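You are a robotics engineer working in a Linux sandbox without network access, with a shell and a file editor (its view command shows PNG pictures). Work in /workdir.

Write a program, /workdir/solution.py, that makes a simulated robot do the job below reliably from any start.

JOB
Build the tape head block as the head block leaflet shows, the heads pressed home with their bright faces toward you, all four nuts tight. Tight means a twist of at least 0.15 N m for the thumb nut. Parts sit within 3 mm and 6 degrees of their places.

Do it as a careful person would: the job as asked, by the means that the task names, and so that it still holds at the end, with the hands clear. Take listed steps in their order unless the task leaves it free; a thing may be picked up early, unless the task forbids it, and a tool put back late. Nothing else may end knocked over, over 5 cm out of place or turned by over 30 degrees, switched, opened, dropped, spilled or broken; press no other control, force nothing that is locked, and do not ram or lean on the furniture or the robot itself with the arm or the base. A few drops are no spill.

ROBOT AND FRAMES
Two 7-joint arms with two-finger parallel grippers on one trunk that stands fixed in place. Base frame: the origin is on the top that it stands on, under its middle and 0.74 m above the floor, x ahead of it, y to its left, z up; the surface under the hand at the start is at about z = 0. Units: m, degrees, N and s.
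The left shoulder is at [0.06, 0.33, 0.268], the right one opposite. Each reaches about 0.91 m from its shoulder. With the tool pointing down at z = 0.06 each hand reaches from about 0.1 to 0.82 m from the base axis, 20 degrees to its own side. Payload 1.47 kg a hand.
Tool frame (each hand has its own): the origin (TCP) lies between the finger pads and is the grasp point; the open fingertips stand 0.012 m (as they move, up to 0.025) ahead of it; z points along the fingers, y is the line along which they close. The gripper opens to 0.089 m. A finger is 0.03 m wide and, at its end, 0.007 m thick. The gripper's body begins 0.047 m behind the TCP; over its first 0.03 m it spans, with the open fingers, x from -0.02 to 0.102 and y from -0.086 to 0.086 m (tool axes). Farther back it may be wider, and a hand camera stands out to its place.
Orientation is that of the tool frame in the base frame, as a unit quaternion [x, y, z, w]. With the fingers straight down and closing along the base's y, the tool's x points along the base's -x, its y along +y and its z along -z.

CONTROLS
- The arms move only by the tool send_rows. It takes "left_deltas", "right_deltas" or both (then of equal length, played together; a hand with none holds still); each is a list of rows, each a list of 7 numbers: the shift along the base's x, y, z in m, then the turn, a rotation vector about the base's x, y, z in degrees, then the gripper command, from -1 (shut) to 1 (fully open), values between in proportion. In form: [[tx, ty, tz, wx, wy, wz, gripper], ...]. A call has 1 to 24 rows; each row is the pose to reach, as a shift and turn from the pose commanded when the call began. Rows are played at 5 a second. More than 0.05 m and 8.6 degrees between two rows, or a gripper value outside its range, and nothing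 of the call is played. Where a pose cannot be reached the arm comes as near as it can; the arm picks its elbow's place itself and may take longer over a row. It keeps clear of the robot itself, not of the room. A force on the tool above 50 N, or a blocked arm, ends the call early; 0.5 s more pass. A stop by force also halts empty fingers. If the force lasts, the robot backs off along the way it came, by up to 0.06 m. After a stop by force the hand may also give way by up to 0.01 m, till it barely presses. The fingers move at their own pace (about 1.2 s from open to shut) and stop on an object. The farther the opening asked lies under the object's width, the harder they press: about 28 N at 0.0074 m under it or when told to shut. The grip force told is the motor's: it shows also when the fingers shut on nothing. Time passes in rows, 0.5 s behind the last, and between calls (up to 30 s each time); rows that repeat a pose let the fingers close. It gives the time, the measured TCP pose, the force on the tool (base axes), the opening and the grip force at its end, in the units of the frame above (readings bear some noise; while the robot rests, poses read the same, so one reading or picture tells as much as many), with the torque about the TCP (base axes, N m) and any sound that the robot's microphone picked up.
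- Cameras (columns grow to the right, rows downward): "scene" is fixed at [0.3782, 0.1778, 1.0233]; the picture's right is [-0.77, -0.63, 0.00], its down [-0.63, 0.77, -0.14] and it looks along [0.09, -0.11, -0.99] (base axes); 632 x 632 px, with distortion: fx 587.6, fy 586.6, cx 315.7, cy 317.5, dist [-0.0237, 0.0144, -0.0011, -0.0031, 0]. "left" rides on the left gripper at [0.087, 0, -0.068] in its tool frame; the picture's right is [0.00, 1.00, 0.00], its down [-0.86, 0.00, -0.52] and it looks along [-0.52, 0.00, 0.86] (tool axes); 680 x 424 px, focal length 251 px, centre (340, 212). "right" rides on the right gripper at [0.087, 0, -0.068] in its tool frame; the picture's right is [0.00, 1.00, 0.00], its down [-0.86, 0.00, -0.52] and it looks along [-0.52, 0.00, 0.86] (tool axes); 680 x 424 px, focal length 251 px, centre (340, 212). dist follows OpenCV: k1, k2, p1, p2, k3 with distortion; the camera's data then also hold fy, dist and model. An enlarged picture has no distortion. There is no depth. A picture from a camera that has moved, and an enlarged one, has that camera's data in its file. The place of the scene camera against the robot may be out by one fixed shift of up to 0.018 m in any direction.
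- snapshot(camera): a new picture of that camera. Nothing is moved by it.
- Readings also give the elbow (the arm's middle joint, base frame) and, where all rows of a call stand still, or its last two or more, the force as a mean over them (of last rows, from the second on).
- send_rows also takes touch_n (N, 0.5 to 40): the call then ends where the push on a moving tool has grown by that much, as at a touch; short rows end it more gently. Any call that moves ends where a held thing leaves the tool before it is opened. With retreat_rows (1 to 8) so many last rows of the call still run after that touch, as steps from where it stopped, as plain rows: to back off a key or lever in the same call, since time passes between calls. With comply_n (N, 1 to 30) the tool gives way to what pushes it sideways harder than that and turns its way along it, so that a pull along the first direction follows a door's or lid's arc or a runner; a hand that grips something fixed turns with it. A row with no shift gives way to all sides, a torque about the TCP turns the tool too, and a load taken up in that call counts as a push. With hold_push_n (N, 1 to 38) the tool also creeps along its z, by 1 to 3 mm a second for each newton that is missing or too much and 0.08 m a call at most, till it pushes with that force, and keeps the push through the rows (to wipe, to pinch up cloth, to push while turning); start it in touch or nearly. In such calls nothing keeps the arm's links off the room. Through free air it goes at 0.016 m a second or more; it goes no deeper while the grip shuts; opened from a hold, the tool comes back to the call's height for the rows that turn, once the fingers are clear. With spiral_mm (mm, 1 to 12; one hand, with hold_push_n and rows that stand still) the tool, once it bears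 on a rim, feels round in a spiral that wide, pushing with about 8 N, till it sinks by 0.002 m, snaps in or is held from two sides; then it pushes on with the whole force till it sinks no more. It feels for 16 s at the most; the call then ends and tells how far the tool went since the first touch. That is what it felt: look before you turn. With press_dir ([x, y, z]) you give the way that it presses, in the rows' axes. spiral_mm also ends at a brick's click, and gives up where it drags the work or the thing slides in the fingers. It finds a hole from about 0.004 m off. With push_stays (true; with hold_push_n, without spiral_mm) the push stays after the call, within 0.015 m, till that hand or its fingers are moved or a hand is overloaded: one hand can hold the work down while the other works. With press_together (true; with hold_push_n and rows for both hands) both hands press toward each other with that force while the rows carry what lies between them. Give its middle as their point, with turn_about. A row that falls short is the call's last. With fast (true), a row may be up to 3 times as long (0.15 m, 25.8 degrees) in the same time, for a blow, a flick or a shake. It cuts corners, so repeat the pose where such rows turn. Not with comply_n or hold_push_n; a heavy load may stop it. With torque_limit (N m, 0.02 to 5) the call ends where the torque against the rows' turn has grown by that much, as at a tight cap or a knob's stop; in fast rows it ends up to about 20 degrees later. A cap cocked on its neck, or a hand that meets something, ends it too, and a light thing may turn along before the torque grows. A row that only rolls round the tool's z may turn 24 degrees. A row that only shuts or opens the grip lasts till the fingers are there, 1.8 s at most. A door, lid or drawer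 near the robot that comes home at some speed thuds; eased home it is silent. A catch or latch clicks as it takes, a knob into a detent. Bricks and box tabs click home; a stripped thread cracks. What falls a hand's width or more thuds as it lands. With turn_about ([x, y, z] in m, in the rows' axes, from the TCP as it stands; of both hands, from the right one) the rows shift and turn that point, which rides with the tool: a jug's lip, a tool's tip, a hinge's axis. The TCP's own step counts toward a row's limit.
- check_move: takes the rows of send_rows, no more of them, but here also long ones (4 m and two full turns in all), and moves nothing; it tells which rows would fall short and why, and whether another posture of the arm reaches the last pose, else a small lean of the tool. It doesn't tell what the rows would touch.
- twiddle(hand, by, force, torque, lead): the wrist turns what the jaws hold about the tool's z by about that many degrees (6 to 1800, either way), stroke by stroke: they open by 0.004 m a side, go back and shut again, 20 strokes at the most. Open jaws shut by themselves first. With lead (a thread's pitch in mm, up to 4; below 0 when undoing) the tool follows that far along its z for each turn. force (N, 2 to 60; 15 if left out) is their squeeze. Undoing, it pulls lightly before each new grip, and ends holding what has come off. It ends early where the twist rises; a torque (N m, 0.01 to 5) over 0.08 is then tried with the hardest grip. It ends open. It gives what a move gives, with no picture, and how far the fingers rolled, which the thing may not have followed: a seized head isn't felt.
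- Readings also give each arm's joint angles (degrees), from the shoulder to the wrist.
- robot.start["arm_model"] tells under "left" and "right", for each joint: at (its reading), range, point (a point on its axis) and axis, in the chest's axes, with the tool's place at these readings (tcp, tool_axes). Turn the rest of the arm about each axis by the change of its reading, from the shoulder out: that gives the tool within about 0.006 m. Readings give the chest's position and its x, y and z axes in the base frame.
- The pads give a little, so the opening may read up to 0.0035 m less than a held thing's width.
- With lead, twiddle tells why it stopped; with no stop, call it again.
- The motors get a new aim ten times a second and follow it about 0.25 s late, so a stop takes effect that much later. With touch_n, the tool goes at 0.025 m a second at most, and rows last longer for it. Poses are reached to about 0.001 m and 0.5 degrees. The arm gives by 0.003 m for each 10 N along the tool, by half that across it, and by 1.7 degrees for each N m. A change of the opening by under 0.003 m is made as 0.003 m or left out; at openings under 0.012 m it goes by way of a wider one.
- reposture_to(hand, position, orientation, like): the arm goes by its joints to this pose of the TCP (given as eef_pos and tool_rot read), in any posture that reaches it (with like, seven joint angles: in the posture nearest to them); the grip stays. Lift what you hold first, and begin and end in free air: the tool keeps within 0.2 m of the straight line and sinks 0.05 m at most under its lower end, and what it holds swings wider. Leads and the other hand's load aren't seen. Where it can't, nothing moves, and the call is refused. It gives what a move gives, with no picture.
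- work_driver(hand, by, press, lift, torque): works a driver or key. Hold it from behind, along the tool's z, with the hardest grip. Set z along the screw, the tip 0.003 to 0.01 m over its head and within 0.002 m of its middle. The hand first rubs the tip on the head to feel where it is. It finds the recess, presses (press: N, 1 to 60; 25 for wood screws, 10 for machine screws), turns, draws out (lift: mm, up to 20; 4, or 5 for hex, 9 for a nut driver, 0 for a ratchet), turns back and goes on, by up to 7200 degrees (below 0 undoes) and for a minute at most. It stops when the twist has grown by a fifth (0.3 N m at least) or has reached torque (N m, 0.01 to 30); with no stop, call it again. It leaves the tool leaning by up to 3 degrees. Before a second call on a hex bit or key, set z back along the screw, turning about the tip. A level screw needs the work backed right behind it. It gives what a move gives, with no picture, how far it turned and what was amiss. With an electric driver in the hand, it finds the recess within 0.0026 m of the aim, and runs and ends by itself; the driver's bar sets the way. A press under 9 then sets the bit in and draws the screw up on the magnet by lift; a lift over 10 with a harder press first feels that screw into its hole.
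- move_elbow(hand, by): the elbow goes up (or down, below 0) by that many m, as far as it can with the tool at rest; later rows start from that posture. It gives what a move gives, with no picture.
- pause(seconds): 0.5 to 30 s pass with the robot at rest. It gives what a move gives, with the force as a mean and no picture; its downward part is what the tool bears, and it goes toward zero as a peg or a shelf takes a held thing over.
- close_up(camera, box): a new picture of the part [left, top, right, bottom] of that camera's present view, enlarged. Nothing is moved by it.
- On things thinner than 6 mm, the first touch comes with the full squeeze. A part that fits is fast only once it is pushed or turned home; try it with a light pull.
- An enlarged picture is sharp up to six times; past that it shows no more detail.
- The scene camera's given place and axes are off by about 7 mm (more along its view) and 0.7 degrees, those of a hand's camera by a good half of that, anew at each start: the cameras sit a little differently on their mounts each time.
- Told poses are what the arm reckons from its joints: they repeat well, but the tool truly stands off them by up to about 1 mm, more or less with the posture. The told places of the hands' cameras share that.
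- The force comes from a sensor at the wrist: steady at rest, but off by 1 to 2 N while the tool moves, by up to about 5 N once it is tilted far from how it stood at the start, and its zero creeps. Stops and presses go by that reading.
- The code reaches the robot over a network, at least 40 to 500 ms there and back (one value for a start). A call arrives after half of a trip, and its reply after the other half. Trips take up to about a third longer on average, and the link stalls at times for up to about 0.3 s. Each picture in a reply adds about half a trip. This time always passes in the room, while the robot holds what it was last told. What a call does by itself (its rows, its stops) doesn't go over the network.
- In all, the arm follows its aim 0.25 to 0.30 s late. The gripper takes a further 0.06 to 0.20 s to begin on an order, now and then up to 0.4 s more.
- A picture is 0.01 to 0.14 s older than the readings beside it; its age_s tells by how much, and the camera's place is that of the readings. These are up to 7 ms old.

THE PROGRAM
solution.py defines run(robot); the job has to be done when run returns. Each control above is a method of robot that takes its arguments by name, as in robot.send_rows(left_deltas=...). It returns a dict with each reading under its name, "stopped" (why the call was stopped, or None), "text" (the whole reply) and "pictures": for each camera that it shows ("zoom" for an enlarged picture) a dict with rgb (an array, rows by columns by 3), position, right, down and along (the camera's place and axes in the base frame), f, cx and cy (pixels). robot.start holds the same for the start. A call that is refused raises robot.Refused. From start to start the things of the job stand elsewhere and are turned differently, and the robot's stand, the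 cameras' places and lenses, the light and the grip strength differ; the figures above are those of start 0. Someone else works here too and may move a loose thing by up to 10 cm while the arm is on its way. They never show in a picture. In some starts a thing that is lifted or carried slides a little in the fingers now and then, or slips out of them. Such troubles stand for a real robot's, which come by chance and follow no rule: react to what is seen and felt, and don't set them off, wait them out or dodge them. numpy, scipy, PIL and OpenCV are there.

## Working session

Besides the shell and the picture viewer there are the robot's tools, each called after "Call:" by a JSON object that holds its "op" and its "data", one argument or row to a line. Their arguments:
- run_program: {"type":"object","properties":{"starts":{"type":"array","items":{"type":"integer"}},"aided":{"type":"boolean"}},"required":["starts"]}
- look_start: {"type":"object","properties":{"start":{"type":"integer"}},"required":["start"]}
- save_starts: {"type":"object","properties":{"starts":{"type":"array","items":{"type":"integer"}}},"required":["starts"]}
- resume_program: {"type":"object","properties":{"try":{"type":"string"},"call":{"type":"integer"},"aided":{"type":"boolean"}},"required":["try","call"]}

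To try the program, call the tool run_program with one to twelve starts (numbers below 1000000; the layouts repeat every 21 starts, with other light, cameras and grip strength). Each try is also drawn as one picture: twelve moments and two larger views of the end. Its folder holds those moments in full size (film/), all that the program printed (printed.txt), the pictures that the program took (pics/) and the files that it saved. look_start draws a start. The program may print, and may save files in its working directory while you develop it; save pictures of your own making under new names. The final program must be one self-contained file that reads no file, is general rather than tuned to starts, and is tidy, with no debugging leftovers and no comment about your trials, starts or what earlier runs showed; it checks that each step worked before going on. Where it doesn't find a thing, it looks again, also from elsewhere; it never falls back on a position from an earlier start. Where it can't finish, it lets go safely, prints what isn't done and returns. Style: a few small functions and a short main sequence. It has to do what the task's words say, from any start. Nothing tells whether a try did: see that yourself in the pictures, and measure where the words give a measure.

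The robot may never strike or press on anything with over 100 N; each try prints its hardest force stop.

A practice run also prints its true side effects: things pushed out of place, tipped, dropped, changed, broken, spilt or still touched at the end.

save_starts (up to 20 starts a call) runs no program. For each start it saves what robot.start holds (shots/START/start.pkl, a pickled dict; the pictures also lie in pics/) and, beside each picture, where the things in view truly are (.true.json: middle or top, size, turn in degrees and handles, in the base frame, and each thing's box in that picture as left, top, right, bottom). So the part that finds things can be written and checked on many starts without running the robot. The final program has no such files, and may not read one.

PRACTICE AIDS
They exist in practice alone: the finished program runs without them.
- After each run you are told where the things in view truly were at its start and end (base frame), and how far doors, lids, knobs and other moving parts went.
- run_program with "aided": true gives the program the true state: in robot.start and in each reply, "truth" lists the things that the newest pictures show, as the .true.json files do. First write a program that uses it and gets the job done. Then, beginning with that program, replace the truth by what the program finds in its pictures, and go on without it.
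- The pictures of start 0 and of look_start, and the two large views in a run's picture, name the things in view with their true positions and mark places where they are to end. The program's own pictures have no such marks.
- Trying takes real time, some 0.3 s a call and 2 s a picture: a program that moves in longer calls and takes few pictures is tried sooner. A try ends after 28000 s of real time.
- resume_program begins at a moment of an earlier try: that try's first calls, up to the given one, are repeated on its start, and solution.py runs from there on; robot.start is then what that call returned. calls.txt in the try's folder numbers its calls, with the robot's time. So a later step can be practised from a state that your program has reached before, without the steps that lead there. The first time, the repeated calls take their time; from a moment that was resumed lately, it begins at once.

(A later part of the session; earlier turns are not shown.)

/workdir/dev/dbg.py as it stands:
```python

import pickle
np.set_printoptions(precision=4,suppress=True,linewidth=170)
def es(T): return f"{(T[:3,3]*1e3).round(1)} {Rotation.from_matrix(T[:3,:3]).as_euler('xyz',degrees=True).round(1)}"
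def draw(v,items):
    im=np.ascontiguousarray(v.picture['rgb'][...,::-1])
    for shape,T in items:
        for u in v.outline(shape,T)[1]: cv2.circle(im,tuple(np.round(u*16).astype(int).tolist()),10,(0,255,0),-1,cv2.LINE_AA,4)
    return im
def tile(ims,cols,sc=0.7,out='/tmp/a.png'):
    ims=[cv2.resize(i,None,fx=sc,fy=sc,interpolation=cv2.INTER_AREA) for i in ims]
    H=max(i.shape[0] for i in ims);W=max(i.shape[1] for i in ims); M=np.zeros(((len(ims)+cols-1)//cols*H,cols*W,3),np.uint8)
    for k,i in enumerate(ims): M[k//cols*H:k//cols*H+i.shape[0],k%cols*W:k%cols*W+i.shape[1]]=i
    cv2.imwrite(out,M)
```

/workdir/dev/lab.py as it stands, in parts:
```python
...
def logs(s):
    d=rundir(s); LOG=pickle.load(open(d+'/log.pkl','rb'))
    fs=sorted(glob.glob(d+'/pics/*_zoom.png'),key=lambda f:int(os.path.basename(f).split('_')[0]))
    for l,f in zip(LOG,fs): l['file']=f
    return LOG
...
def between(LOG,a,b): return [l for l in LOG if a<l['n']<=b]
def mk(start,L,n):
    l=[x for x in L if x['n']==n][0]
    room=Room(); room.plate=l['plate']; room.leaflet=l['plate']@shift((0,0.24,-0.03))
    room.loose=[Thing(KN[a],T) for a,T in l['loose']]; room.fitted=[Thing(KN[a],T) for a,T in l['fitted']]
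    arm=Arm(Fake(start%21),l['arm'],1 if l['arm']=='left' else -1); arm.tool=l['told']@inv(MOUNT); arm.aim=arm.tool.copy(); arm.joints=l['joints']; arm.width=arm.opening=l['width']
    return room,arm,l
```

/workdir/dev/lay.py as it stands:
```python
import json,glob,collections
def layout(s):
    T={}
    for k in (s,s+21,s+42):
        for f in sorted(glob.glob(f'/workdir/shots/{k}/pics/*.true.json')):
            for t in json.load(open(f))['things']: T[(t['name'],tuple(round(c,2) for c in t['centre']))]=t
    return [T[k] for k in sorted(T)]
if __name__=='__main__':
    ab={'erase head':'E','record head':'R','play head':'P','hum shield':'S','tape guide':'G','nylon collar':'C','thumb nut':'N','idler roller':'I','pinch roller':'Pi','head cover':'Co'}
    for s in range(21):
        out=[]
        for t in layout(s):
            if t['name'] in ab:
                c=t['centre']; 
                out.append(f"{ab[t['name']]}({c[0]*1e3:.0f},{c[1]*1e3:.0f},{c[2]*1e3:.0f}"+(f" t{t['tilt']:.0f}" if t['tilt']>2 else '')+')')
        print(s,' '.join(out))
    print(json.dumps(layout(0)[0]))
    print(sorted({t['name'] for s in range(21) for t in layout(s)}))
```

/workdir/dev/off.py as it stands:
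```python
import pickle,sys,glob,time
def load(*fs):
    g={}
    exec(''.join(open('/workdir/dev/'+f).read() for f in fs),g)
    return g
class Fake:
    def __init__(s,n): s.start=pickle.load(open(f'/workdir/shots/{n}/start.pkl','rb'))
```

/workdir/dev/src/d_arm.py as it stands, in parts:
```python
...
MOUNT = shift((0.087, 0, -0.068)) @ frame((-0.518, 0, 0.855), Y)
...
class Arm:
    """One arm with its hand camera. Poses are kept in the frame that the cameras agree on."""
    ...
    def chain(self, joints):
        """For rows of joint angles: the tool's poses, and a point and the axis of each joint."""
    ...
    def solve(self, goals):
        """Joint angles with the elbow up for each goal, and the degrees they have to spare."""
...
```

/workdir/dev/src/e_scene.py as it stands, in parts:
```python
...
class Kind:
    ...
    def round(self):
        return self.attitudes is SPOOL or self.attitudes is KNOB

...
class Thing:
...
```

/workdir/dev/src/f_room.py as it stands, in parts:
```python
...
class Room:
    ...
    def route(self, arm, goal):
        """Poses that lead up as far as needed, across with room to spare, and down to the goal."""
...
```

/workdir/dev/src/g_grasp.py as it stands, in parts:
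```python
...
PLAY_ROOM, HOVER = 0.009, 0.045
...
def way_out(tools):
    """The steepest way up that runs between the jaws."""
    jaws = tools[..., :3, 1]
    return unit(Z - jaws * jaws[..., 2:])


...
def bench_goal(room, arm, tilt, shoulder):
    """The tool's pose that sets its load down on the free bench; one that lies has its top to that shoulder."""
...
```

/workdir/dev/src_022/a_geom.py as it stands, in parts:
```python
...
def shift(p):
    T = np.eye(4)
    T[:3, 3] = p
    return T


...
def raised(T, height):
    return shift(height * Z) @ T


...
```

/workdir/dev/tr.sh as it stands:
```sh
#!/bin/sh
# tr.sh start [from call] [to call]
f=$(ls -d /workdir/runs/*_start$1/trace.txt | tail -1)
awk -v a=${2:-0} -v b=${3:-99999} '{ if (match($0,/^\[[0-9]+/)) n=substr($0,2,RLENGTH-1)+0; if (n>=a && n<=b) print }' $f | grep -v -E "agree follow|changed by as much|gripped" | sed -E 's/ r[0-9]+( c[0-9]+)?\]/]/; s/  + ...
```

```bash
cd /workdir/dev; grep -E "^\[(43[3-9]|44[0-7]) " ../runs/025_start278/trace.txt | cut -c1-170; sed -n 436,447p ../runs/025_start278/calls.txt | tr '\n' ';'; echo; grep -E "^\[(36[4-9]) " ../runs/025_start288/trace.txt | cut -c1-170; sed -n 364,372p ../runs/025_start288/calls.txt| tr '\n' ';'; echo; ./py - <<'E'
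from lab import *
L=logs(278)
for l in between(L,430,447): print(l['n'],l['by'],es(l['told']@inv(MOUNT)),l['joints'].round())
for s,n in ((278,433),(288,364)):
    L=logs(s); room,arm,l=mk(s,L,n); print(s,arm.limits.tolist())
    th=min(room.loose,key=lambda t:norm(t.at-l['focus'])); room.loose.remove(th)
    # hold: the tool is at hover along way_out
    way=way_out(arm.tool); g=shift(-HOVER*way)@arm.tool; arm.load=Thing(th.kind,inv(g)@th.pose); arm.width=0.022; arm.opening=0
    left=Arm(Fake(s%21),'left',1)
    goal=raised(bench_goal(room,arm,60,left.pivots[0]),0.025)
    P=np.array(room.route(arm,goal)); J,sp=arm.solve(P)
    for p,j,x in list(zip(P,J,sp))[::2]: print((p[:3,3]*1e3).round(),j.round(),x.round())
E
```

```text
[433 1101s r2201 c235]   follow play head [566.4, 162.8, 9.8] t90 y-105 err [1.3, -1.2, -0.2] true t90 y-105.0
[436 1107s r2209 c235]   gripped 22.0 [5.1, 0.0, 24.9] [13.0, 26.0, 13.0, 123.0, 110.0, -5.0, 78.0]
[439 1113s r2220 c236]    > send_rows {} heard: thud | stopped in row 11 (left hand): the held thing left the tool F [0.0, -0.0, -1.0]
[439 1113s r2220 c236]   ! stopped in row 11 (left hand): the held thing left the tool
[447 1132s r2251 c241]    ? left hand out of reach, approached as far as the arm can: row 8 (row 8: joint 6, 7 at its end (1 is at the shoulder); short by 0.005 m and 2.0
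[447 1132s r2251 c241]   again [555.2 169.9 147.9] [-174.2    8.1  -44.5] -> [561.5 176.   98.7] [180.  15. -60.] [-2.0, 67.0, 69.0, 58.0, 116.0, -95.0, -175.0] [[21.0, 2
436 1107.0 s send_rows;437 1108.7 s send_rows;438 1110.3 s move_elbow;439 1113.1 s send_rows;440 1114.2 s send_rows;441 1115.4 s send_rows;442 1116.7 s send_rows;443 1118.6 s move_elbow;444 1124.1 s send_rows;445 1124.2 s close_up;446 1129.9 s move_elbow;447 1132.2 s send_rows;
[364 975s r1961 c217]   follow play head [805.5, 8.0, 20.0] t90 y-36 err [1.8, 0.2, -0.1] true t90 y-36.0
[367 982s r1971 c217]   gripped 21.9 [3.6, 0.0, 22.3] [17.0, 82.0, 10.0, 26.0, 15.0, 52.0, 137.0]
[369 985s r1978 c218]    ? right hand out of reach, approached as far as the arm can: row 1 (row 1: the arm is stretched; short by 0.02 m and 0.0 degrees) [15.9, 81.2, 18
364 975.5 s close_up;365 976.6 s send_rows;366 980.1 s send_rows;367 981.8 s send_rows;368 983.6 s send_rows;369 985.3 s send_rows;370 987.1 s send_rows;371 989.7 s move_elbow;372 990.8 s send_rows;
433 follow [559.4 171.1  78.4] [-173.4   29.7  168.6] [ 19.  16.   7. 135.  64.  -2. 127.]
445 scan [513.7 164.4 280.5] [179.9 -15.2  -0. ] [ -21.   34.   72.   85.  136.  -74. -127.]
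278 [[-175.0, 175.0], [-116.0, 118.0], [-175.0, 175.0], [-3.0, 181.0], [-175.0, 175.0], [-95.0, 178.0], [-175.0, 175.0]]
[559. 171. 108.] [ 23.  11.   0. 138.  44.   1. 146.] 17.0
[562. 172. 135.] [ 20.   6.   0. 138.  27.   7. 154.] 9.0
[566. 173. 128.] [ 19.   8.   0. 136.  28.  12. 140.] 23.0
[569. 173. 122.] [ 17.  10.   0. 133.  28.  16. 125.] 36.0
[572. 173. 116.] [ 16.  11.   0. 130.  29.  20. 111.] 39.0
[574. 173. 112.] [ 15.  13.   0. 127.  30.  25.  96.] 42.0
[576. 173. 108.] [ 14.  15.   0. 124.  31.  29.  82.] 45.0
[578. 173. 105.] [ 13.  17.   0. 122.  32.  33.  67.] 47.0
[579. 172. 103.] [ 12.  18.   0. 119.  33.  38.  53.] 50.0
[581. 172. 102.] [ 10.  20.   0. 116.  34.  42.  38.] 53.0
[582. 171. 101.] [  9.  22.   0. 113.  35.  47.  24.] 56.0
[582. 170. 102.] [  8.  24.   0. 110.  36.  51.  10.] 59.0
[583. 170. 103.] [  7.  25.   0. 107.  36.  55.  -5.] 62.0
[583. 169. 106.] [  6.  27.   0. 105.  37.  60. -19.] 64.0
[583. 169. 109.] [  5.  29.   0. 102.  38.  64. -34.] 67.0
[583. 170. 113.] [  4.  30.   0.  99.  39.  69. -48.] 65.0
[583. 170. 118.] [  2.  32.   0.  96.  40.  73. -63.] 62.0
[582. 172. 124.] [  1.  34.   0.  93.  41.  77. -77.] 59.0
[582. 174. 130.] [  0.  36.   0.  91.  42.  82. -92.] 57.0
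[581. 176. 137.] [  -1.   37.    0.   88.   43.   86. -106.] 54.0
[580. 179. 145.] [  -2.   39.    0.   85.   43.   90. -121.] 42.0
[578. 183. 153.] [  -3.   41.    0.   82.   44.   95. -135.] 28.0
[578. 183. 103.] [  -3.   45.    0.   83.   44.   91. -139.] 24.0
[578. 183.  53.] [  -3.   50.    0.   82.   45.   88. -142.] 21.0
288 [[-175.0, 175.0], [-116.0, 118.0], [-175.0, 175.0], [-3.0, 181.0], [-175.0, 175.0], [-95.0, 178.0], [-175.0, 175.0]]
[802.   2. 117.] [ 20.  68.   0.  39.  22.  50. 135.] 5.0
[786.  16. 138.] [ 22.  66.   0.  38.  16.  54. 136.] 4.0
[754.  39. 122.] [ 27.  63.   0.  44.   6.  55. 133.] 10.0
[723.  58. 112.] [ 31.  60.   0.  49.  -4.  56. 131.] 15.0
[693.  74. 106.] [ 35.  58.   0.  54. -14.  56. 128.] 20.0
[666.  89. 106.] [ 40.  55.   0.  59. -24.  57. 126.] 25.0
[639. 104. 110.] [ 44.  52.   0.  64. -33.  58. 123.] 30.0
[613. 120. 118.] [ 49.  49.   0.  70. -43.  58. 121.] 36.0
[588. 138. 129.] [ 53.  47.   0.  75. -53.  59. 118.] 41.0
[560. 160. 143.] [ 57.  44.   0.  80. -63.  60. 116.] 46.0
[545. 171. 126.] [ 59.  45.   0.  83. -70.  59. 117.] 46.0
[545. 171.  76.] [ 59.  50.   0.  81. -72.  57. 122.] 41.0
```

```bash
cd /workdir/dev; for s in 274 275 277 282 284 285 286 287 291 292; do echo "== $s"; ./tr.sh $s 0 99999 170 | grep -E " ! |again \[|\? " | head -12; done
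```

```text
== 274
[351 951s] ? left hand out of reach,approached as far as the arm can: row 1 (row 1: the arm is stretched; short by 0.03 m and 0.0 degrees) [29.6,80.0,8.3,20.4,-37.6,65.9,
[352 952s] again [785.4 2.3 60.8] [ 172.3 30.4 -168.3] -> [576.6 180. 53.3] [-180. -56.5 -120. ] [30.0,80.0,6.0,24.0,-36.0,62.0,-123.0] [[-2.0,50.0,0.0,83.0,45.0,87.0,-14
== 275
[596 1509s] ! the head cover is not home
[613 1551s] ! the head cover is not home
== 277
[506 1205s] ! the fingers met something on their way to the nylon collar
[830 2620s] ! the thumb nut is not home
[856 2727s] ! the thumb nut is not home
[866 2755s] ! the thumb nut did not come up
[1023 3202s] ! no thumb nut can be found
== 282
[789 1931s] ! the thumb nut is not home
== 284
[258 735s] ! the erase head did not come up
[396 1044s] !  the held thing left the tool
[435 1141s] !  the held thing left the tool
[544 1411s] ! the hum shield did not come up
== 285
== 286
[713 2264s] ! the thumb nut is not home
== 287
[333 926s] ! the erase head did not come up
[734 2126s] !  the held thing left the tool
== 291
[283 863s] !  the held thing left the tool
[325 973s] !  the held thing left the tool
[341 1023s] ! the fingers met something on their way to the erase head
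[359 1079s] !  the held thing left the tool
== 292
[257 708s] !  the held thing left the tool
[375 954s] !  the held thing left the tool
[396 1004s] ! the record head did not come up
[626 1543s] ! the head cover did not come up
[837 2464s] ! the thumb nut is not home
```

```bash
cd /workdir/dev; ./py - <<'E'
from lab import *
for s,n in ((288,364),(274,345),(278,433)):
    L=logs(s); 
    n=[l['n'] for l in L if l['by']=='follow' and l['n']<=n+3][-1]
    room,arm,l=mk(s,L,n)
    print(s,n,es(arm.tool),'model at real joints',es(arm.chain(l['joints'][None])[0][0]))
    print('  real',l['joints'],'plan',arm.solve(arm.tool[None]),arm.solve(raised(arm.tool,-0.045)[None]))
    print('  piv',arm.chain(l['joints'][None])[1][0].round(3).tolist())
print(arm.pivots,arm.axes,arm.zero)
E
grep -E "^\[(34[0-9]|35[0-5]) " ../runs/025_start274/trace.txt | cut -c1-250
```

```text
288 364 [801.6   2.3  87.1] [ 179.    30.  -126.1] model at real joints [800.7   0.9  86.6] [ 179.    30.  -126.2]
  real [ 18.6  69.3   4.9  41.5  17.9  46.  135.4] plan (array([[ 20.5317,  70.1064,   0.    ,  39.7061,  23.226 ,  47.3344, 133.9148]]), array([5.7061])) (array([[ 20.7018,  74.9798,   0.    ,  37.9859,  24.3828,  44.3852, 132.3437]]), array([3.9859]))
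  piv [[0.06, -0.33, 0.268], [0.06, -0.33, 0.268], [0.319, -0.243, 0.372], [0.336, -0.232, 0.323], [0.66, -0.108, 0.274], [0.66, -0.108, 0.274], [0.759, -0.061, 0.216]]
274 346 [785.9   8.7  84.7] [ 179.2   29.9 -165. ] model at real joints [784.7   8.9  86.2] [ 179.1   30.  -165. ]
  real [  22.    66.3   15.5   46.6  -44.5   52.4 -115.9] plan (array([[  28.4549,   65.7609,    0.    ,   46.9363,  -27.9718,   48.7686, -121.0557]]), array([12.9363])) (array([[  28.2415,   70.3003,    0.    ,   45.8537,  -29.4399,   45.6429, -119.0258]]), array([11.8537]))
  piv [[0.06, 0.33, 0.268], [0.06, 0.33, 0.268], [0.309, 0.229, 0.386], [0.322, 0.209, 0.34], [0.621, 0.032, 0.284], [0.621, 0.032, 0.284], [0.713, -0.013, 0.216]]
278 433 [559.4 171.1  78.4] [-173.4   29.7  168.6] model at real joints [558.6 172.   79.1] [-173.4   29.7  168.5]
  real [ 18.7  15.9   6.9 134.8  64.2  -2.2 126.9] plan (array([[ 25.7474,  16.3071,   0.    , 133.5232,  70.0719,  -0.6123, 122.3468]]), array([35.4768])) (array([[   9.9971,   24.2617,    0.    ,  138.4828,  -31.1336,  -14.3078, -150.8974]]), array([12.1026]))
  piv [[0.06, 0.33, 0.268], [0.06, 0.33, 0.268], [0.136, 0.304, 0.55], [0.182, 0.282, 0.536], [0.391, 0.173, 0.275], [0.391, 0.173, 0.275], [0.49, 0.204, 0.208]]
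[[0.0601 0.33   0.2681]
 [0.0601 0.33   0.2681]
 [0.006  0.3747 0.5526]
 [0.0521 0.353  0.5648]
 [0.3652 0.1977 0.53  ]
 [0.3652 0.1977 0.53  ]
 [0.4329 0.1628 0.4331]] [[ 0.      0.     -1.    ]
 [ 0.6374  0.7705  0.    ]
 [ 0.1847 -0.1528 -0.9708]
 [ 0.4386  0.8968 -0.0577]
 [-0.8441  0.4332  0.3159]
 [ 0.4567  0.8896  0.0002]
 [-0.001   0.0003  1.    ]] [  39.57  -13.87  -13.92  121.93   -3.5    71.52 -152.9 ]
[343 929s r1938 c227]   seat record head [466.2, -31.4, 40.7] t0 y-179 err [1.2, -0.4, -0.3] true t0 y180.0 70 0.84
[343 929s r1938 c227] DONE record head
[343 929s r1940 c229] PICK play head left cost 5.3 w22/22 tilt 30 camz -0.50 s 4 d 2.5 put 60
[346 941s r1953 c229]   follow play head [793.5, 10.8, 19.7] t90 y-74 err [1.4, -0.1, -0.3] true t90 y-74.0
[349 948s r1966 c229]   gripped 22.0 [1.8, 0.0, 21.7] [28.0, 81.0, 10.0, 25.0, -41.0, 61.0, -122.0]
[351 951s r1972 c229]    ? left hand out of reach, approached as far as the arm can: row 1 (row 1: the arm is stretched; short by 0.03 m and 0.0 degrees) [29.6, 80.0, 8.3, 20.4, -37.6, 65.9, -124.8]
[352 952s r1973 c229]   again [785.4   2.3  60.8] [ 172.3   30.4 -168.3] -> [576.6 180.   53.3] [-180.   -56.5 -120. ] [30.0, 80.0, 6.0, 24.0, -36.0, 62.0, -123.0] [[-2.0, 50.0, 0.0, 83.0, 45.0, 87.0, -142.0]]
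[355 961s r1988 c230]    > send_rows {'touch_n': 2.5} stopped in row 10 (left hand): the force on the tool changed by as much as was asked F [-1.0, -1.0, 1.0]
[355 961s r1988 c230]   short 3.4
```

```bash
cd /workdir/dev; ./py - <<'E'
from lab import *
L=logs(277); last=None
for l in between(L,700,860):
    t=[(x['name'][:10],x['centre'],x['yaw']) for x in l['truth'] if x['name'] in('head cover',)]
    if t and t!=last: print(l['n'],l['by'],t); last=t
E
for s in 282 286 292; do ./tr.sh $s 0 99999 190 | grep -B9 -A12 "! the thumb nut is not home" | grep -v -E "Trying|stock|pushed"; echo; done
```

```text
703 line_up [('head cover', [0.466, -0.033, 0.066], 180.0)]
713 look_round [('head cover', [0.466, -0.033, 0.065], 180.0)]
741 look_round [('head cover', [0.465, -0.032, 0.065], 179.0)]
851 look_round [('head cover', [0.464, -0.04, 0.065], 168.0)]
[765 1776s] follow thumb nut [313.6,-101.0,16.5] t0 y-2 err [1.6,0.0,-0.5] true t0 y119.0
[773 1791s] lined [0.5,0.6] true ([-0.5,-0.9,-0.6],1)
[775 1794s] short 8.4
[776 1803s] > {'hold_push_n': 10,'spiral_mm': 3} went: [-0.0012,0.0001,-0.0005] |  sank
[776 1803s] entered [-1.3,-0.3,6.8]
[777 1867s] > twiddle {'by': 1080,'force': 15,'torque': 0.3,'lead': 1.0} fingers rolled: 1080.0 | strokes: 7 F [-1.0,1.0,-1.0]
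[778 1908s] > twiddle {'by': 1080,'force': 15,'torque': 0.3,'lead': 1.0} fingers rolled: 332.0 | strokes: 4 | stopped: the grip shut on nothing F [-1.0,0.0,-1.0]
[789 1931s] seat thumb nut [549.9,-32.3,78.7] t0 y-179 err [0.9,-0.3,-0.3] true t0 y-22.0 54 0.85
[789 1931s] ! the thumb nut is not home
[792 1942s] PICK thumb nut left cost -2.4 w24/24 tilt 0 camz -0.00 s 0 d -1.0 put None
[794 1958s] follow thumb nut [549.9,-32.2,78.7] t0 y-179 err [0.9,-0.2,-0.3] true t0 y-22.0
[798 1965s] short 16.9
[799 2037s] > twiddle {'by': 1080,'force': 15,'torque': 0.3,'lead': 1.0} fingers rolled: 855.0 | strokes: 8 F [-1.0,0.0,-1.0]
[800 2049s] > twiddle {'by': 1080,'force': 15,'torque': 0.3,'lead': 1.0} fingers rolled: 1.0 | strokes: 2 | stopped: the twist at the wrist rose to the torque asked for F [-1.0,0.0,-1.0]
[811 2075s] seat thumb nut [549.8,-32.2,76.4] t0 y177 err [0.8,-0.2,-0.6] true t0 y-110.0 54 0.85
[811 2075s] DONE thumb nut
[811 2075s] PICK thumb nut left cost -2.8 w24/24 tilt 0 camz -0.00 s -0 d -1.0 put None
[813 2090s] follow thumb nut [110.8,-57.0,16.6] t0 y119 err [0.8,-0.0,-0.4] true t0 y107.0
[820 2103s] lined [-0.6,-0.0] true ([1.4,0.9,-0.5],0)

[694 2031s] lined [-1.8,1.3] true ([0.5,1.4,-0.1],1)
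[696 2034s] short 8.7
[697 2040s] > {'hold_push_n': 10,'spiral_mm': 3} went: [-0.0005,0.0014,0.0001] |  sank
[697 2040s] entered [-0.5,0.7,7.2]
[698 2110s] > twiddle {'by': 1080,'force': 15,'torque': 0.3,'lead': 1.0} fingers rolled: 868.0 | strokes: 7 F [1.0,-1.0,-0.0]
[699 2175s] > twiddle {'by': 1080,'force': 15,'torque': 0.3,'lead': 1.0} fingers rolled: 1030.0 | strokes: 7 F [1.0,-1.0,-0.0]
[700 2239s] > twiddle {'by': 1080,'force': 15,'torque': 0.3,'lead': 1.0} fingers rolled: 443.0 | strokes: 6 | stopped: the grip shut on nothing F [1.0,-1.0,-0.0]
[713 2264s] seat thumb nut [379.1,-30.4,76.5] t0 y-177 err [-0.9,-0.4,-0.5] true t0 y-151.0 56 0.87
[713 2264s] ! the thumb nut is not home
[716 2271s] PICK thumb nut left cost -2.1 w24/24 tilt 0 camz 0.00 s -0 d -1.0 put None
[718 2282s] follow thumb nut [378.8,-30.5,76.5] t0 y-177 err [-1.2,-0.5,-0.5] true t0 y-151.0
[723 2362s] > twiddle {'by': 1080,'force': 15,'torque': 0.3,'lead': 1.0} fingers rolled: 688.0 | strokes: 8 F [1.0,-0.0,-0.0]
[724 2395s] > twiddle {'by': 1080,'force': 15,'torque': 0.3,'lead': 1.0} fingers rolled: 58.0 | strokes: 4 | stopped: the twist at the wrist rose to the torque asked for F [1.0,-0.0,-0.0]
[733 2413s] seat thumb nut [378.8,-30.3,76.4] t0 y-179 err [-1.2,-0.3,-0.6] true t0 y-161.0 55 0.86
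[733 2413s] DONE thumb nut
[733 2413s] PICK thumb nut right cost -1.4 w24/24 tilt 0 camz -0.00 s 0 d -1.0 put None
[744 2440s] follow thumb nut [633.6,-153.4,16.4] t0 y145 err [-1.4,-0.4,-0.6] true t0 y64.0
[751 2452s] lined [0.3,-0.4] true ([1.7,-0.1,0.1],1)
[753 2456s] short 4.9

[805 2288s] follow thumb nut [656.7,-142.8,15.6] t0 y1 err [1.7,0.2,-1.4] true t0 y33.0
[813 2300s] lined [-0.0,-1.6] true ([-0.6,2.1,-0.9],0)
[815 2303s] short 6.9
[816 2304s] short 15.0
[816 2304s] entered [-0.3,-0.5,6.9]
[817 2366s] > twiddle {'by': 1080,'force': 15,'torque': 0.3,'lead': 1.0} fingers rolled: 970.0 | strokes: 6 F [-2.0,0.0,-2.0]
[818 2439s] > twiddle {'by': 1080,'force': 15,'torque': 0.3,'lead': 1.0} fingers rolled: 850.0 | strokes: 6 | stopped: the grip shut on nothing F [-2.0,0.0,-2.0]
[837 2464s] seat thumb nut [571.7,26.2,64.6] t0 y180 err [1.7,1.2,-1.4] true t0 y-58.0 57 0.87
[837 2464s] ! the thumb nut is not home
[846 2480s] PICK thumb nut left cost -2.2 w24/24 tilt 0 camz -0.00 s -0 d -1.0 put None
[848 2490s] follow thumb nut [571.6,27.3,64.6] t0 y-179 err [1.6,2.3,-1.4] true t0 y-58.0
[852 2498s] short 17.5
[853 2526s] > twiddle {'by': 1080,'force': 15,'torque': 0.3,'lead': 1.0} fingers rolled: 311.0 | strokes: 4 | stopped: the twist at the wrist rose to the torque asked for F [-2.0,1.0,-1.0]
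[863 2544s] seat thumb nut [571.6,26.6,63.9] t0 y-179 err [1.6,0.6,-1.1] true t0 y-28.0 57 0.87
[863 2544s] DONE thumb nut
[863 2544s] PICK thumb nut left cost 3.2 w24/24 tilt 30 camz 0.50 s -8 d 2.5 put 30
[865 2551s] follow thumb nut [803.7,32.4,16.7] t0 y85 err [2.7,1.4,-0.3] true t0 y-27.0
[871 2567s] short 5.0
[881 2585s] see thumb nut [565.4,167.6,5.7] t0 y146 err [1.4,1.6,-1.3] true t0 y-113.0 56 0.87
```

```bash
cd /workdir/dev; ls; wc -l src/*.py; cat src/a_geom.py src/d_arm.py
```

```text
cache.py
cal0.py
cal1.py
cal2.py
calib.pkl
col106.pkl
d008.npy
dbg.py
dims.py
dims2.py
ed.py
feat.pkl
fix008.pkl
fix008b.pkl
grip0.py
guessa.pkl
guessb.pkl
k1.py
k10.py
k11.py
k12.py
k13.py
k14.py
k15.py
k16.py
k17.py
k18.py
k19.py
k2.py
k20.py
k21.py
k22.py
k23.py
k24.py
k25.py
k3.py
k4.py
k5.py
k6.py
k7.py
k8.py
k9.py
kin0.py
lab.py
lay.py
mk.sh
mont.py
off.py
opt.py
py
spy.py
src
src_022
t0.py
t1.py
t2.py
t3.py
t4.py
things128.pkl
things133.pkl
things135.pkl
things136.pkl
tr.sh
v1.py
x0.py
x1.py
x2.py
x3.py
x5.py
   97 src/a_geom.py
  139 src/b_shapes.py
  203 src/c_view.py
  155 src/d_arm.py
  218 src/e_scene.py
   98 src/f_room.py
  144 src/g_grasp.py
  330 src/h_job.py
 1384 total
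"""Builds the tape head block with two arms and their hand cameras.

Every part is found by fitting its edges to camera pictures. A part that lies badly or far
away is first stood upright on the bench; each one is then taken from above, measured in the
fingers, lined up with its place on the plate, put home by feel and checked by sight.
Poses are 4 x 4 matrices in metres; drawings of shapes are in millimetres.
"""
from collections import Counter
from contextlib import suppress
from dataclasses import dataclass, replace
from functools import cache, cached_property
from itertools import combinations, product
from operator import attrgetter

import cv2
import numpy as np
from numpy.linalg import inv, norm
from scipy import ndimage, sparse
from scipy.spatial.distance import cdist
from scipy.spatial.transform import Rotation

MM = 1e-3
X, Y, Z = np.eye(3)


class Trouble(Exception):
    """A step did not work and may be tried again."""


# ---------------------------------------------------------------- geometry

def unit(v):
    return np.asarray(v, float) / norm(v, axis=-1, keepdims=True)


def shift(p):
    T = np.eye(4)
    T[:3, 3] = p
    return T


def pose(R, p=(0, 0, 0)):
    T = shift(p)
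    T[:3, :3] = R[:3, :3]
    return T


def turn(axis, degrees):
    return pose(Rotation.from_rotvec(unit(axis) * degrees, degrees=True).as_matrix())


def nudge(x):
    return pose(Rotation.from_rotvec(x[3:6]).as_matrix(), x[:3])


def frame(z, x):
    """The rotation with this z axis and with its x axis as near to x as can be."""
    y = unit(np.cross(z, x))
    return pose(np.column_stack([np.cross(y, unit(z)), y, unit(z)]))


def apply(T, points):
    """Points moved by one pose, or by each of a stack of poses."""
    points = np.asarray(points, float)
    return points @ np.swapaxes(T[..., :3, :3], -1, -2) + (T[:3, 3] if T.ndim == 2 else T[:, None, :3, 3])


def rotation_between(A, B):
    """The rotation vector, in base axes and degrees, that takes pose A to pose B."""
    return Rotation.from_matrix(B[..., :3, :3] @ np.swapaxes(A[..., :3, :3], -1, -2)).as_rotvec(degrees=True)


def angle(a, b):
    return np.degrees(np.arccos(np.clip((unit(a) * unit(b)).sum(-1), -1, 1)))


def distance(A, B):
    return norm(A[..., :3, 3] - B[..., :3, 3], axis=-1)


def raised(T, height):
    return shift(height * Z) @ T


def line(A, B, step=0.03):
    """Poses on the straight way from A to B, without A."""
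    way, spin = (B - A)[:3, 3], rotation_between(A, B)
    count = int(max(1, np.ceil(norm(way) / step - 1e-6), np.ceil(norm(spin) / 8)))
    return [pose(nudge(np.r_[0, 0, 0, np.radians(spin) * t]) @ A, A[:3, 3] + way * t)
            for t in np.arange(1, count + 1) / count]


def pointing_down(yaw, tilt=0):
    """Tool orientation: the camera's side faces yaw, and the fingers lean that way by tilt."""
    return turn(Z, yaw) @ turn(Y, -tilt) @ frame(-Z, X)




# ---------------------------------------------------------------- arms

MOUNT = shift((0.087, 0, -0.068)) @ frame((-0.518, 0, 0.855), Y)
FOCAL, PICTURE, FULL_WIDTH = 251.4, np.array([680, 424]), 0.089


def fingertips(width):
    """How far the fingertips stand ahead of the tool's origin at this opening."""
    return 0.025 - 0.013 * (np.maximum(width - 0.010, 0) / 0.079) ** 2


def finger_shape(width):
    tip, shape = fingertips(width) / MM, Shape()
    for side in (1, -1):
        shape.solid(rectangle(32, 9, 0, side * (width / MM / 2 + 4)), tip - 60, tip + 1)
        shape.solid(rectangle(32, 16, 0, side * (width / MM / 2 + 8)), tip - 60, tip - 16)
    return shape


def hand_balls(width, opening):
    """Balls (x, y, z, radius; tool's frame) for all that the hand sweeps between two openings."""
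    tip, inner, outer = fingertips(width) / MM, width / MM / 2, opening / MM / 2
    half = np.array([*product(np.linspace(-15, 15, 5), [inner], (tip, tip - 8, tip - 24), [0]),
                     *product(np.linspace(-15, 15, 9), [outer + 7], (tip, tip - 8), [0]),
                     *product(np.linspace(-15, 15, 5), [outer + 14], (tip - 17, tip - 30), [0]),
                     *product((-6, 6), (outer + 8, outer + 30), (-40, -65), [15]),
                     (0, 25, -72, 28), (0, 25, -105, 32), (0, 64, -72, 20), (0, 58, -95, 24)])
    middle = [(0, 0, -150, 45), (0, 0, -200, 48), (55, 0, -80, 18), (92, 0, -74, 22)]
    return np.vstack([half, half * (1, -1, 1, 1), middle]) * MM


class Arm:
    """One arm with its hand camera. Poses are kept in the frame that the cameras agree on."""

    def __init__(self, robot, name, side):
        self.robot, self.name, self.side = robot, name, side
        model = robot.start["arm_model"][name]
        chest = pose(np.array(robot.start["chest axes"]).T, robot.start["chest position"])
        self.axes, self.pivots = unit(np.array(model["axis"]) @ chest[:3, :3].T), apply(chest, model["point"])
        self.zero, self.limits = np.array(model["at"]), np.array(model["range"])
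        self.home = chest @ shift(model["tcp"]) @ frame(model["tool_axes"][2], model["tool_axes"][0])
        self.rest = shift(self.pivots[0] + (0.16, 0.05 * side, 0.15)) @ pointing_down(0)
        self.opening, self.load = FULL_WIDTH, None
        self.mount_error, self.offset, self.bias = np.eye(4), np.zeros(3), np.zeros(3)
        self.read(robot.start)
        self.aim = self.tool.copy()

    def read(self, reply):
        R = Rotation.from_quat(reply[self.name + "_tool_rot"]).as_matrix()
        self.tool = pose(R, np.add(reply[self.name + "_eef_pos"], self.bias))
        self.joints, self.width = np.array(reply[self.name + "_joint angles"]), reply[self.name + "_width"]
        return reply

    def balls(self):
        """Balls for the hand as it is, and for what it holds."""
        balls = hand_balls(min(self.width, self.opening), max(self.width, self.opening))
        if self.load is None:
            return balls
        points = apply(self.load.pose, self.load.kind.shape.edges[::7, :3])
        return np.vstack([balls, np.column_stack([points, np.full(len(points), 2 * MM)])])

    def chain(self, joints):
        """For rows of joint angles: the tool's poses, and a point and the axis of each joint."""
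        T, pivots, axes = np.tile(np.eye(4), (len(joints), 1, 1)), [], []
        for pivot, axis, change in zip(self.pivots, self.axes, (joints - self.zero).T):
            pivots.append(T[:, :3, :3] @ pivot + T[:, :3, 3])
            axes.append(T[:, :3, :3] @ axis)
            step = np.tile(np.eye(4), (len(joints), 1, 1))
            step[:, :3, :3] = Rotation.from_rotvec(np.outer(change, axis), degrees=True).as_matrix()
            step[:, :3, 3] = pivot - step[:, :3, :3] @ pivot
            T = T @ step
        return T @ self.home, np.stack(pivots, 1), np.stack(axes, 1)

    def solve(self, goals):
        """Joint angles with the elbow up for each goal, and the degrees they have to spare."""
        out = goals[:, :3, 3] - 0.25 * goals[:, :3, 2] - self.pivots[0]
        joints = np.tile([0.0, 20, 0, 90, 0, 60, 0], (len(goals), 1))
        joints[:, 0] = self.axes[0, 2] * np.degrees(np.arctan2(out[:, 1], out[:, 0]))
        T, _, axes = self.chain(joints)
        roll = Rotation.from_rotvec(rotation_between(T, goals), degrees=True).as_quat()
        joints[:, 6] = np.degrees(2 * np.arctan((roll[:, :3] * axes[:, 6]).sum(1) / (roll[:, 3] + 1e-12)))
        for _ in range(20):
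            T, pivots, axes = self.chain(joints)
            error = np.hstack([goals[:, :3, 3] - T[:, :3, 3], 0.3 * np.radians(rotation_between(T, goals))])
            J = np.concatenate([np.cross(axes, T[:, None, :3, 3] - pivots), 0.3 * axes], 2)
            J[:, 2] = 0
            step = (J @ np.linalg.solve(J.transpose(0, 2, 1) @ J + 1e-4 * np.eye(6), error[..., None]))[..., 0]
            joints += np.degrees(step / np.maximum(1, np.abs(step).max(1, keepdims=True) / 0.3))
            joints[:, 6] = (joints[:, 6] + 180) % 360 - 180
        spare = np.column_stack([joints - self.limits[:, 0] - 12, self.limits[:, 1] - 12 - joints, joints[:, 3] - 34])
        return joints, np.where(norm(error, axis=1) < 0.5 * MM, spare.min(1), -90)

    def links(self, joints):
        """Points along the arm, for rows of joint angles."""
        pivots, t = self.chain(joints)[1], np.linspace(0, 1, 6)[:, None]
        return np.hstack([pivots[:, [a]] * (1 - t) + pivots[:, [b]] * t for a, b in ((1, 2), (3, 4), (4, 6))])[:, 3:]

    def through(self, stations):
        """Rows of joint angles that lead through the stations in steps short enough to play."""
        rows = [stations[:1]]
        for a, b in zip(stations, stations[1:]):
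            T = self.chain(np.linspace(a, b, 21))[0]
            steps = np.r_[distance(T[1:], T[:-1]) / 0.04, norm(rotation_between(T[1:], T[:-1]), axis=1) / 7.5]
            rows.append(np.linspace(a, b, int(20 * steps.max()) + 2)[1:])
        return np.vstack(rows)

    def raise_elbow(self):
        """The arm lets its elbow drift as it moves; this brings it back up, where the plans expect it."""
        planned, actual = self.chain(np.vstack([self.solve(self.tool[None])[0], self.joints]))[1][:, 3]
        if norm(planned - actual) > 0.04:
            self.read(self.robot.move_elbow(hand=self.name, by=0.2))

    def play(self, path, **options):
        """Follows a list of poses; returns why it was stopped, or None."""
        for start in range(0, len(path), 20):
            poses = path[start:start + 20]
            rows = [[*(T - self.aim)[:3, 3], *rotation_between(self.aim, T), 2 * self.opening / FULL_WIDTH - 1]
                    for T in poses]
            reply = self.read(self.robot.send_rows(**{self.name + "_deltas": np.array(rows).tolist()}, **options))
            self.aim = self.tool.copy() if reply["stopped"] or "hold_push_n" in options else poses[-1].copy()
            if reply["stopped"]:
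                return reply["stopped"]
        return None

    def move(self, goal, step=0.03, **options):
        return self.play(line(self.aim, goal, step), **options)

    def grip(self, opening):
        self.opening = float(np.clip(opening, 0, FULL_WIDTH))
        self.play([self.aim] * 2)

    def twiddle(self, **how):
        """Turns what is between the jaws, and leaves them open; returns why it stopped, or None."""
        reply = self.read(self.robot.twiddle(hand=self.name, **how))
        self.aim, self.opening, self.load = self.tool.copy(), self.width, None
        return reply["stopped"]

    def look(self, points, margin=0.0):
        """An enlarged view of the points; it also tells where the tool truly stands."""
        points = np.reshape(points, (-1, 3))
        local = apply(inv(self.tool @ MOUNT @ self.mount_error), points)
        depths = np.maximum(local[:, 2:], 0.02)
        pixels = FOCAL * local[:, :2] / depths + PICTURE / 2
        span = np.ptp(pixels, axis=0) + 2 * margin * FOCAL / depths.mean()
        half = PICTURE / 2 * np.clip((span / PICTURE).max(), 1 / 6, 1)
        middle = np.clip((pixels.min(0) + pixels.max(0)) / 2, half, PICTURE - half)
        box = np.r_[middle - half, middle + half].round().astype(int).tolist()
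        picture = self.robot.close_up(camera=self.name, box=box)["pictures"]["zoom"]
        told = shift(picture["position"] + self.offset) @ frame(picture["along"], picture["right"])
        tool = told @ inv(MOUNT)
        self.bias = self.bias + (tool - self.tool)[:3, 3]
        self.tool, self.aim = tool, tool.copy()
        return View(picture, told, told @ self.mount_error, points.mean(0), [(finger_shape(self.width), tool)])
```

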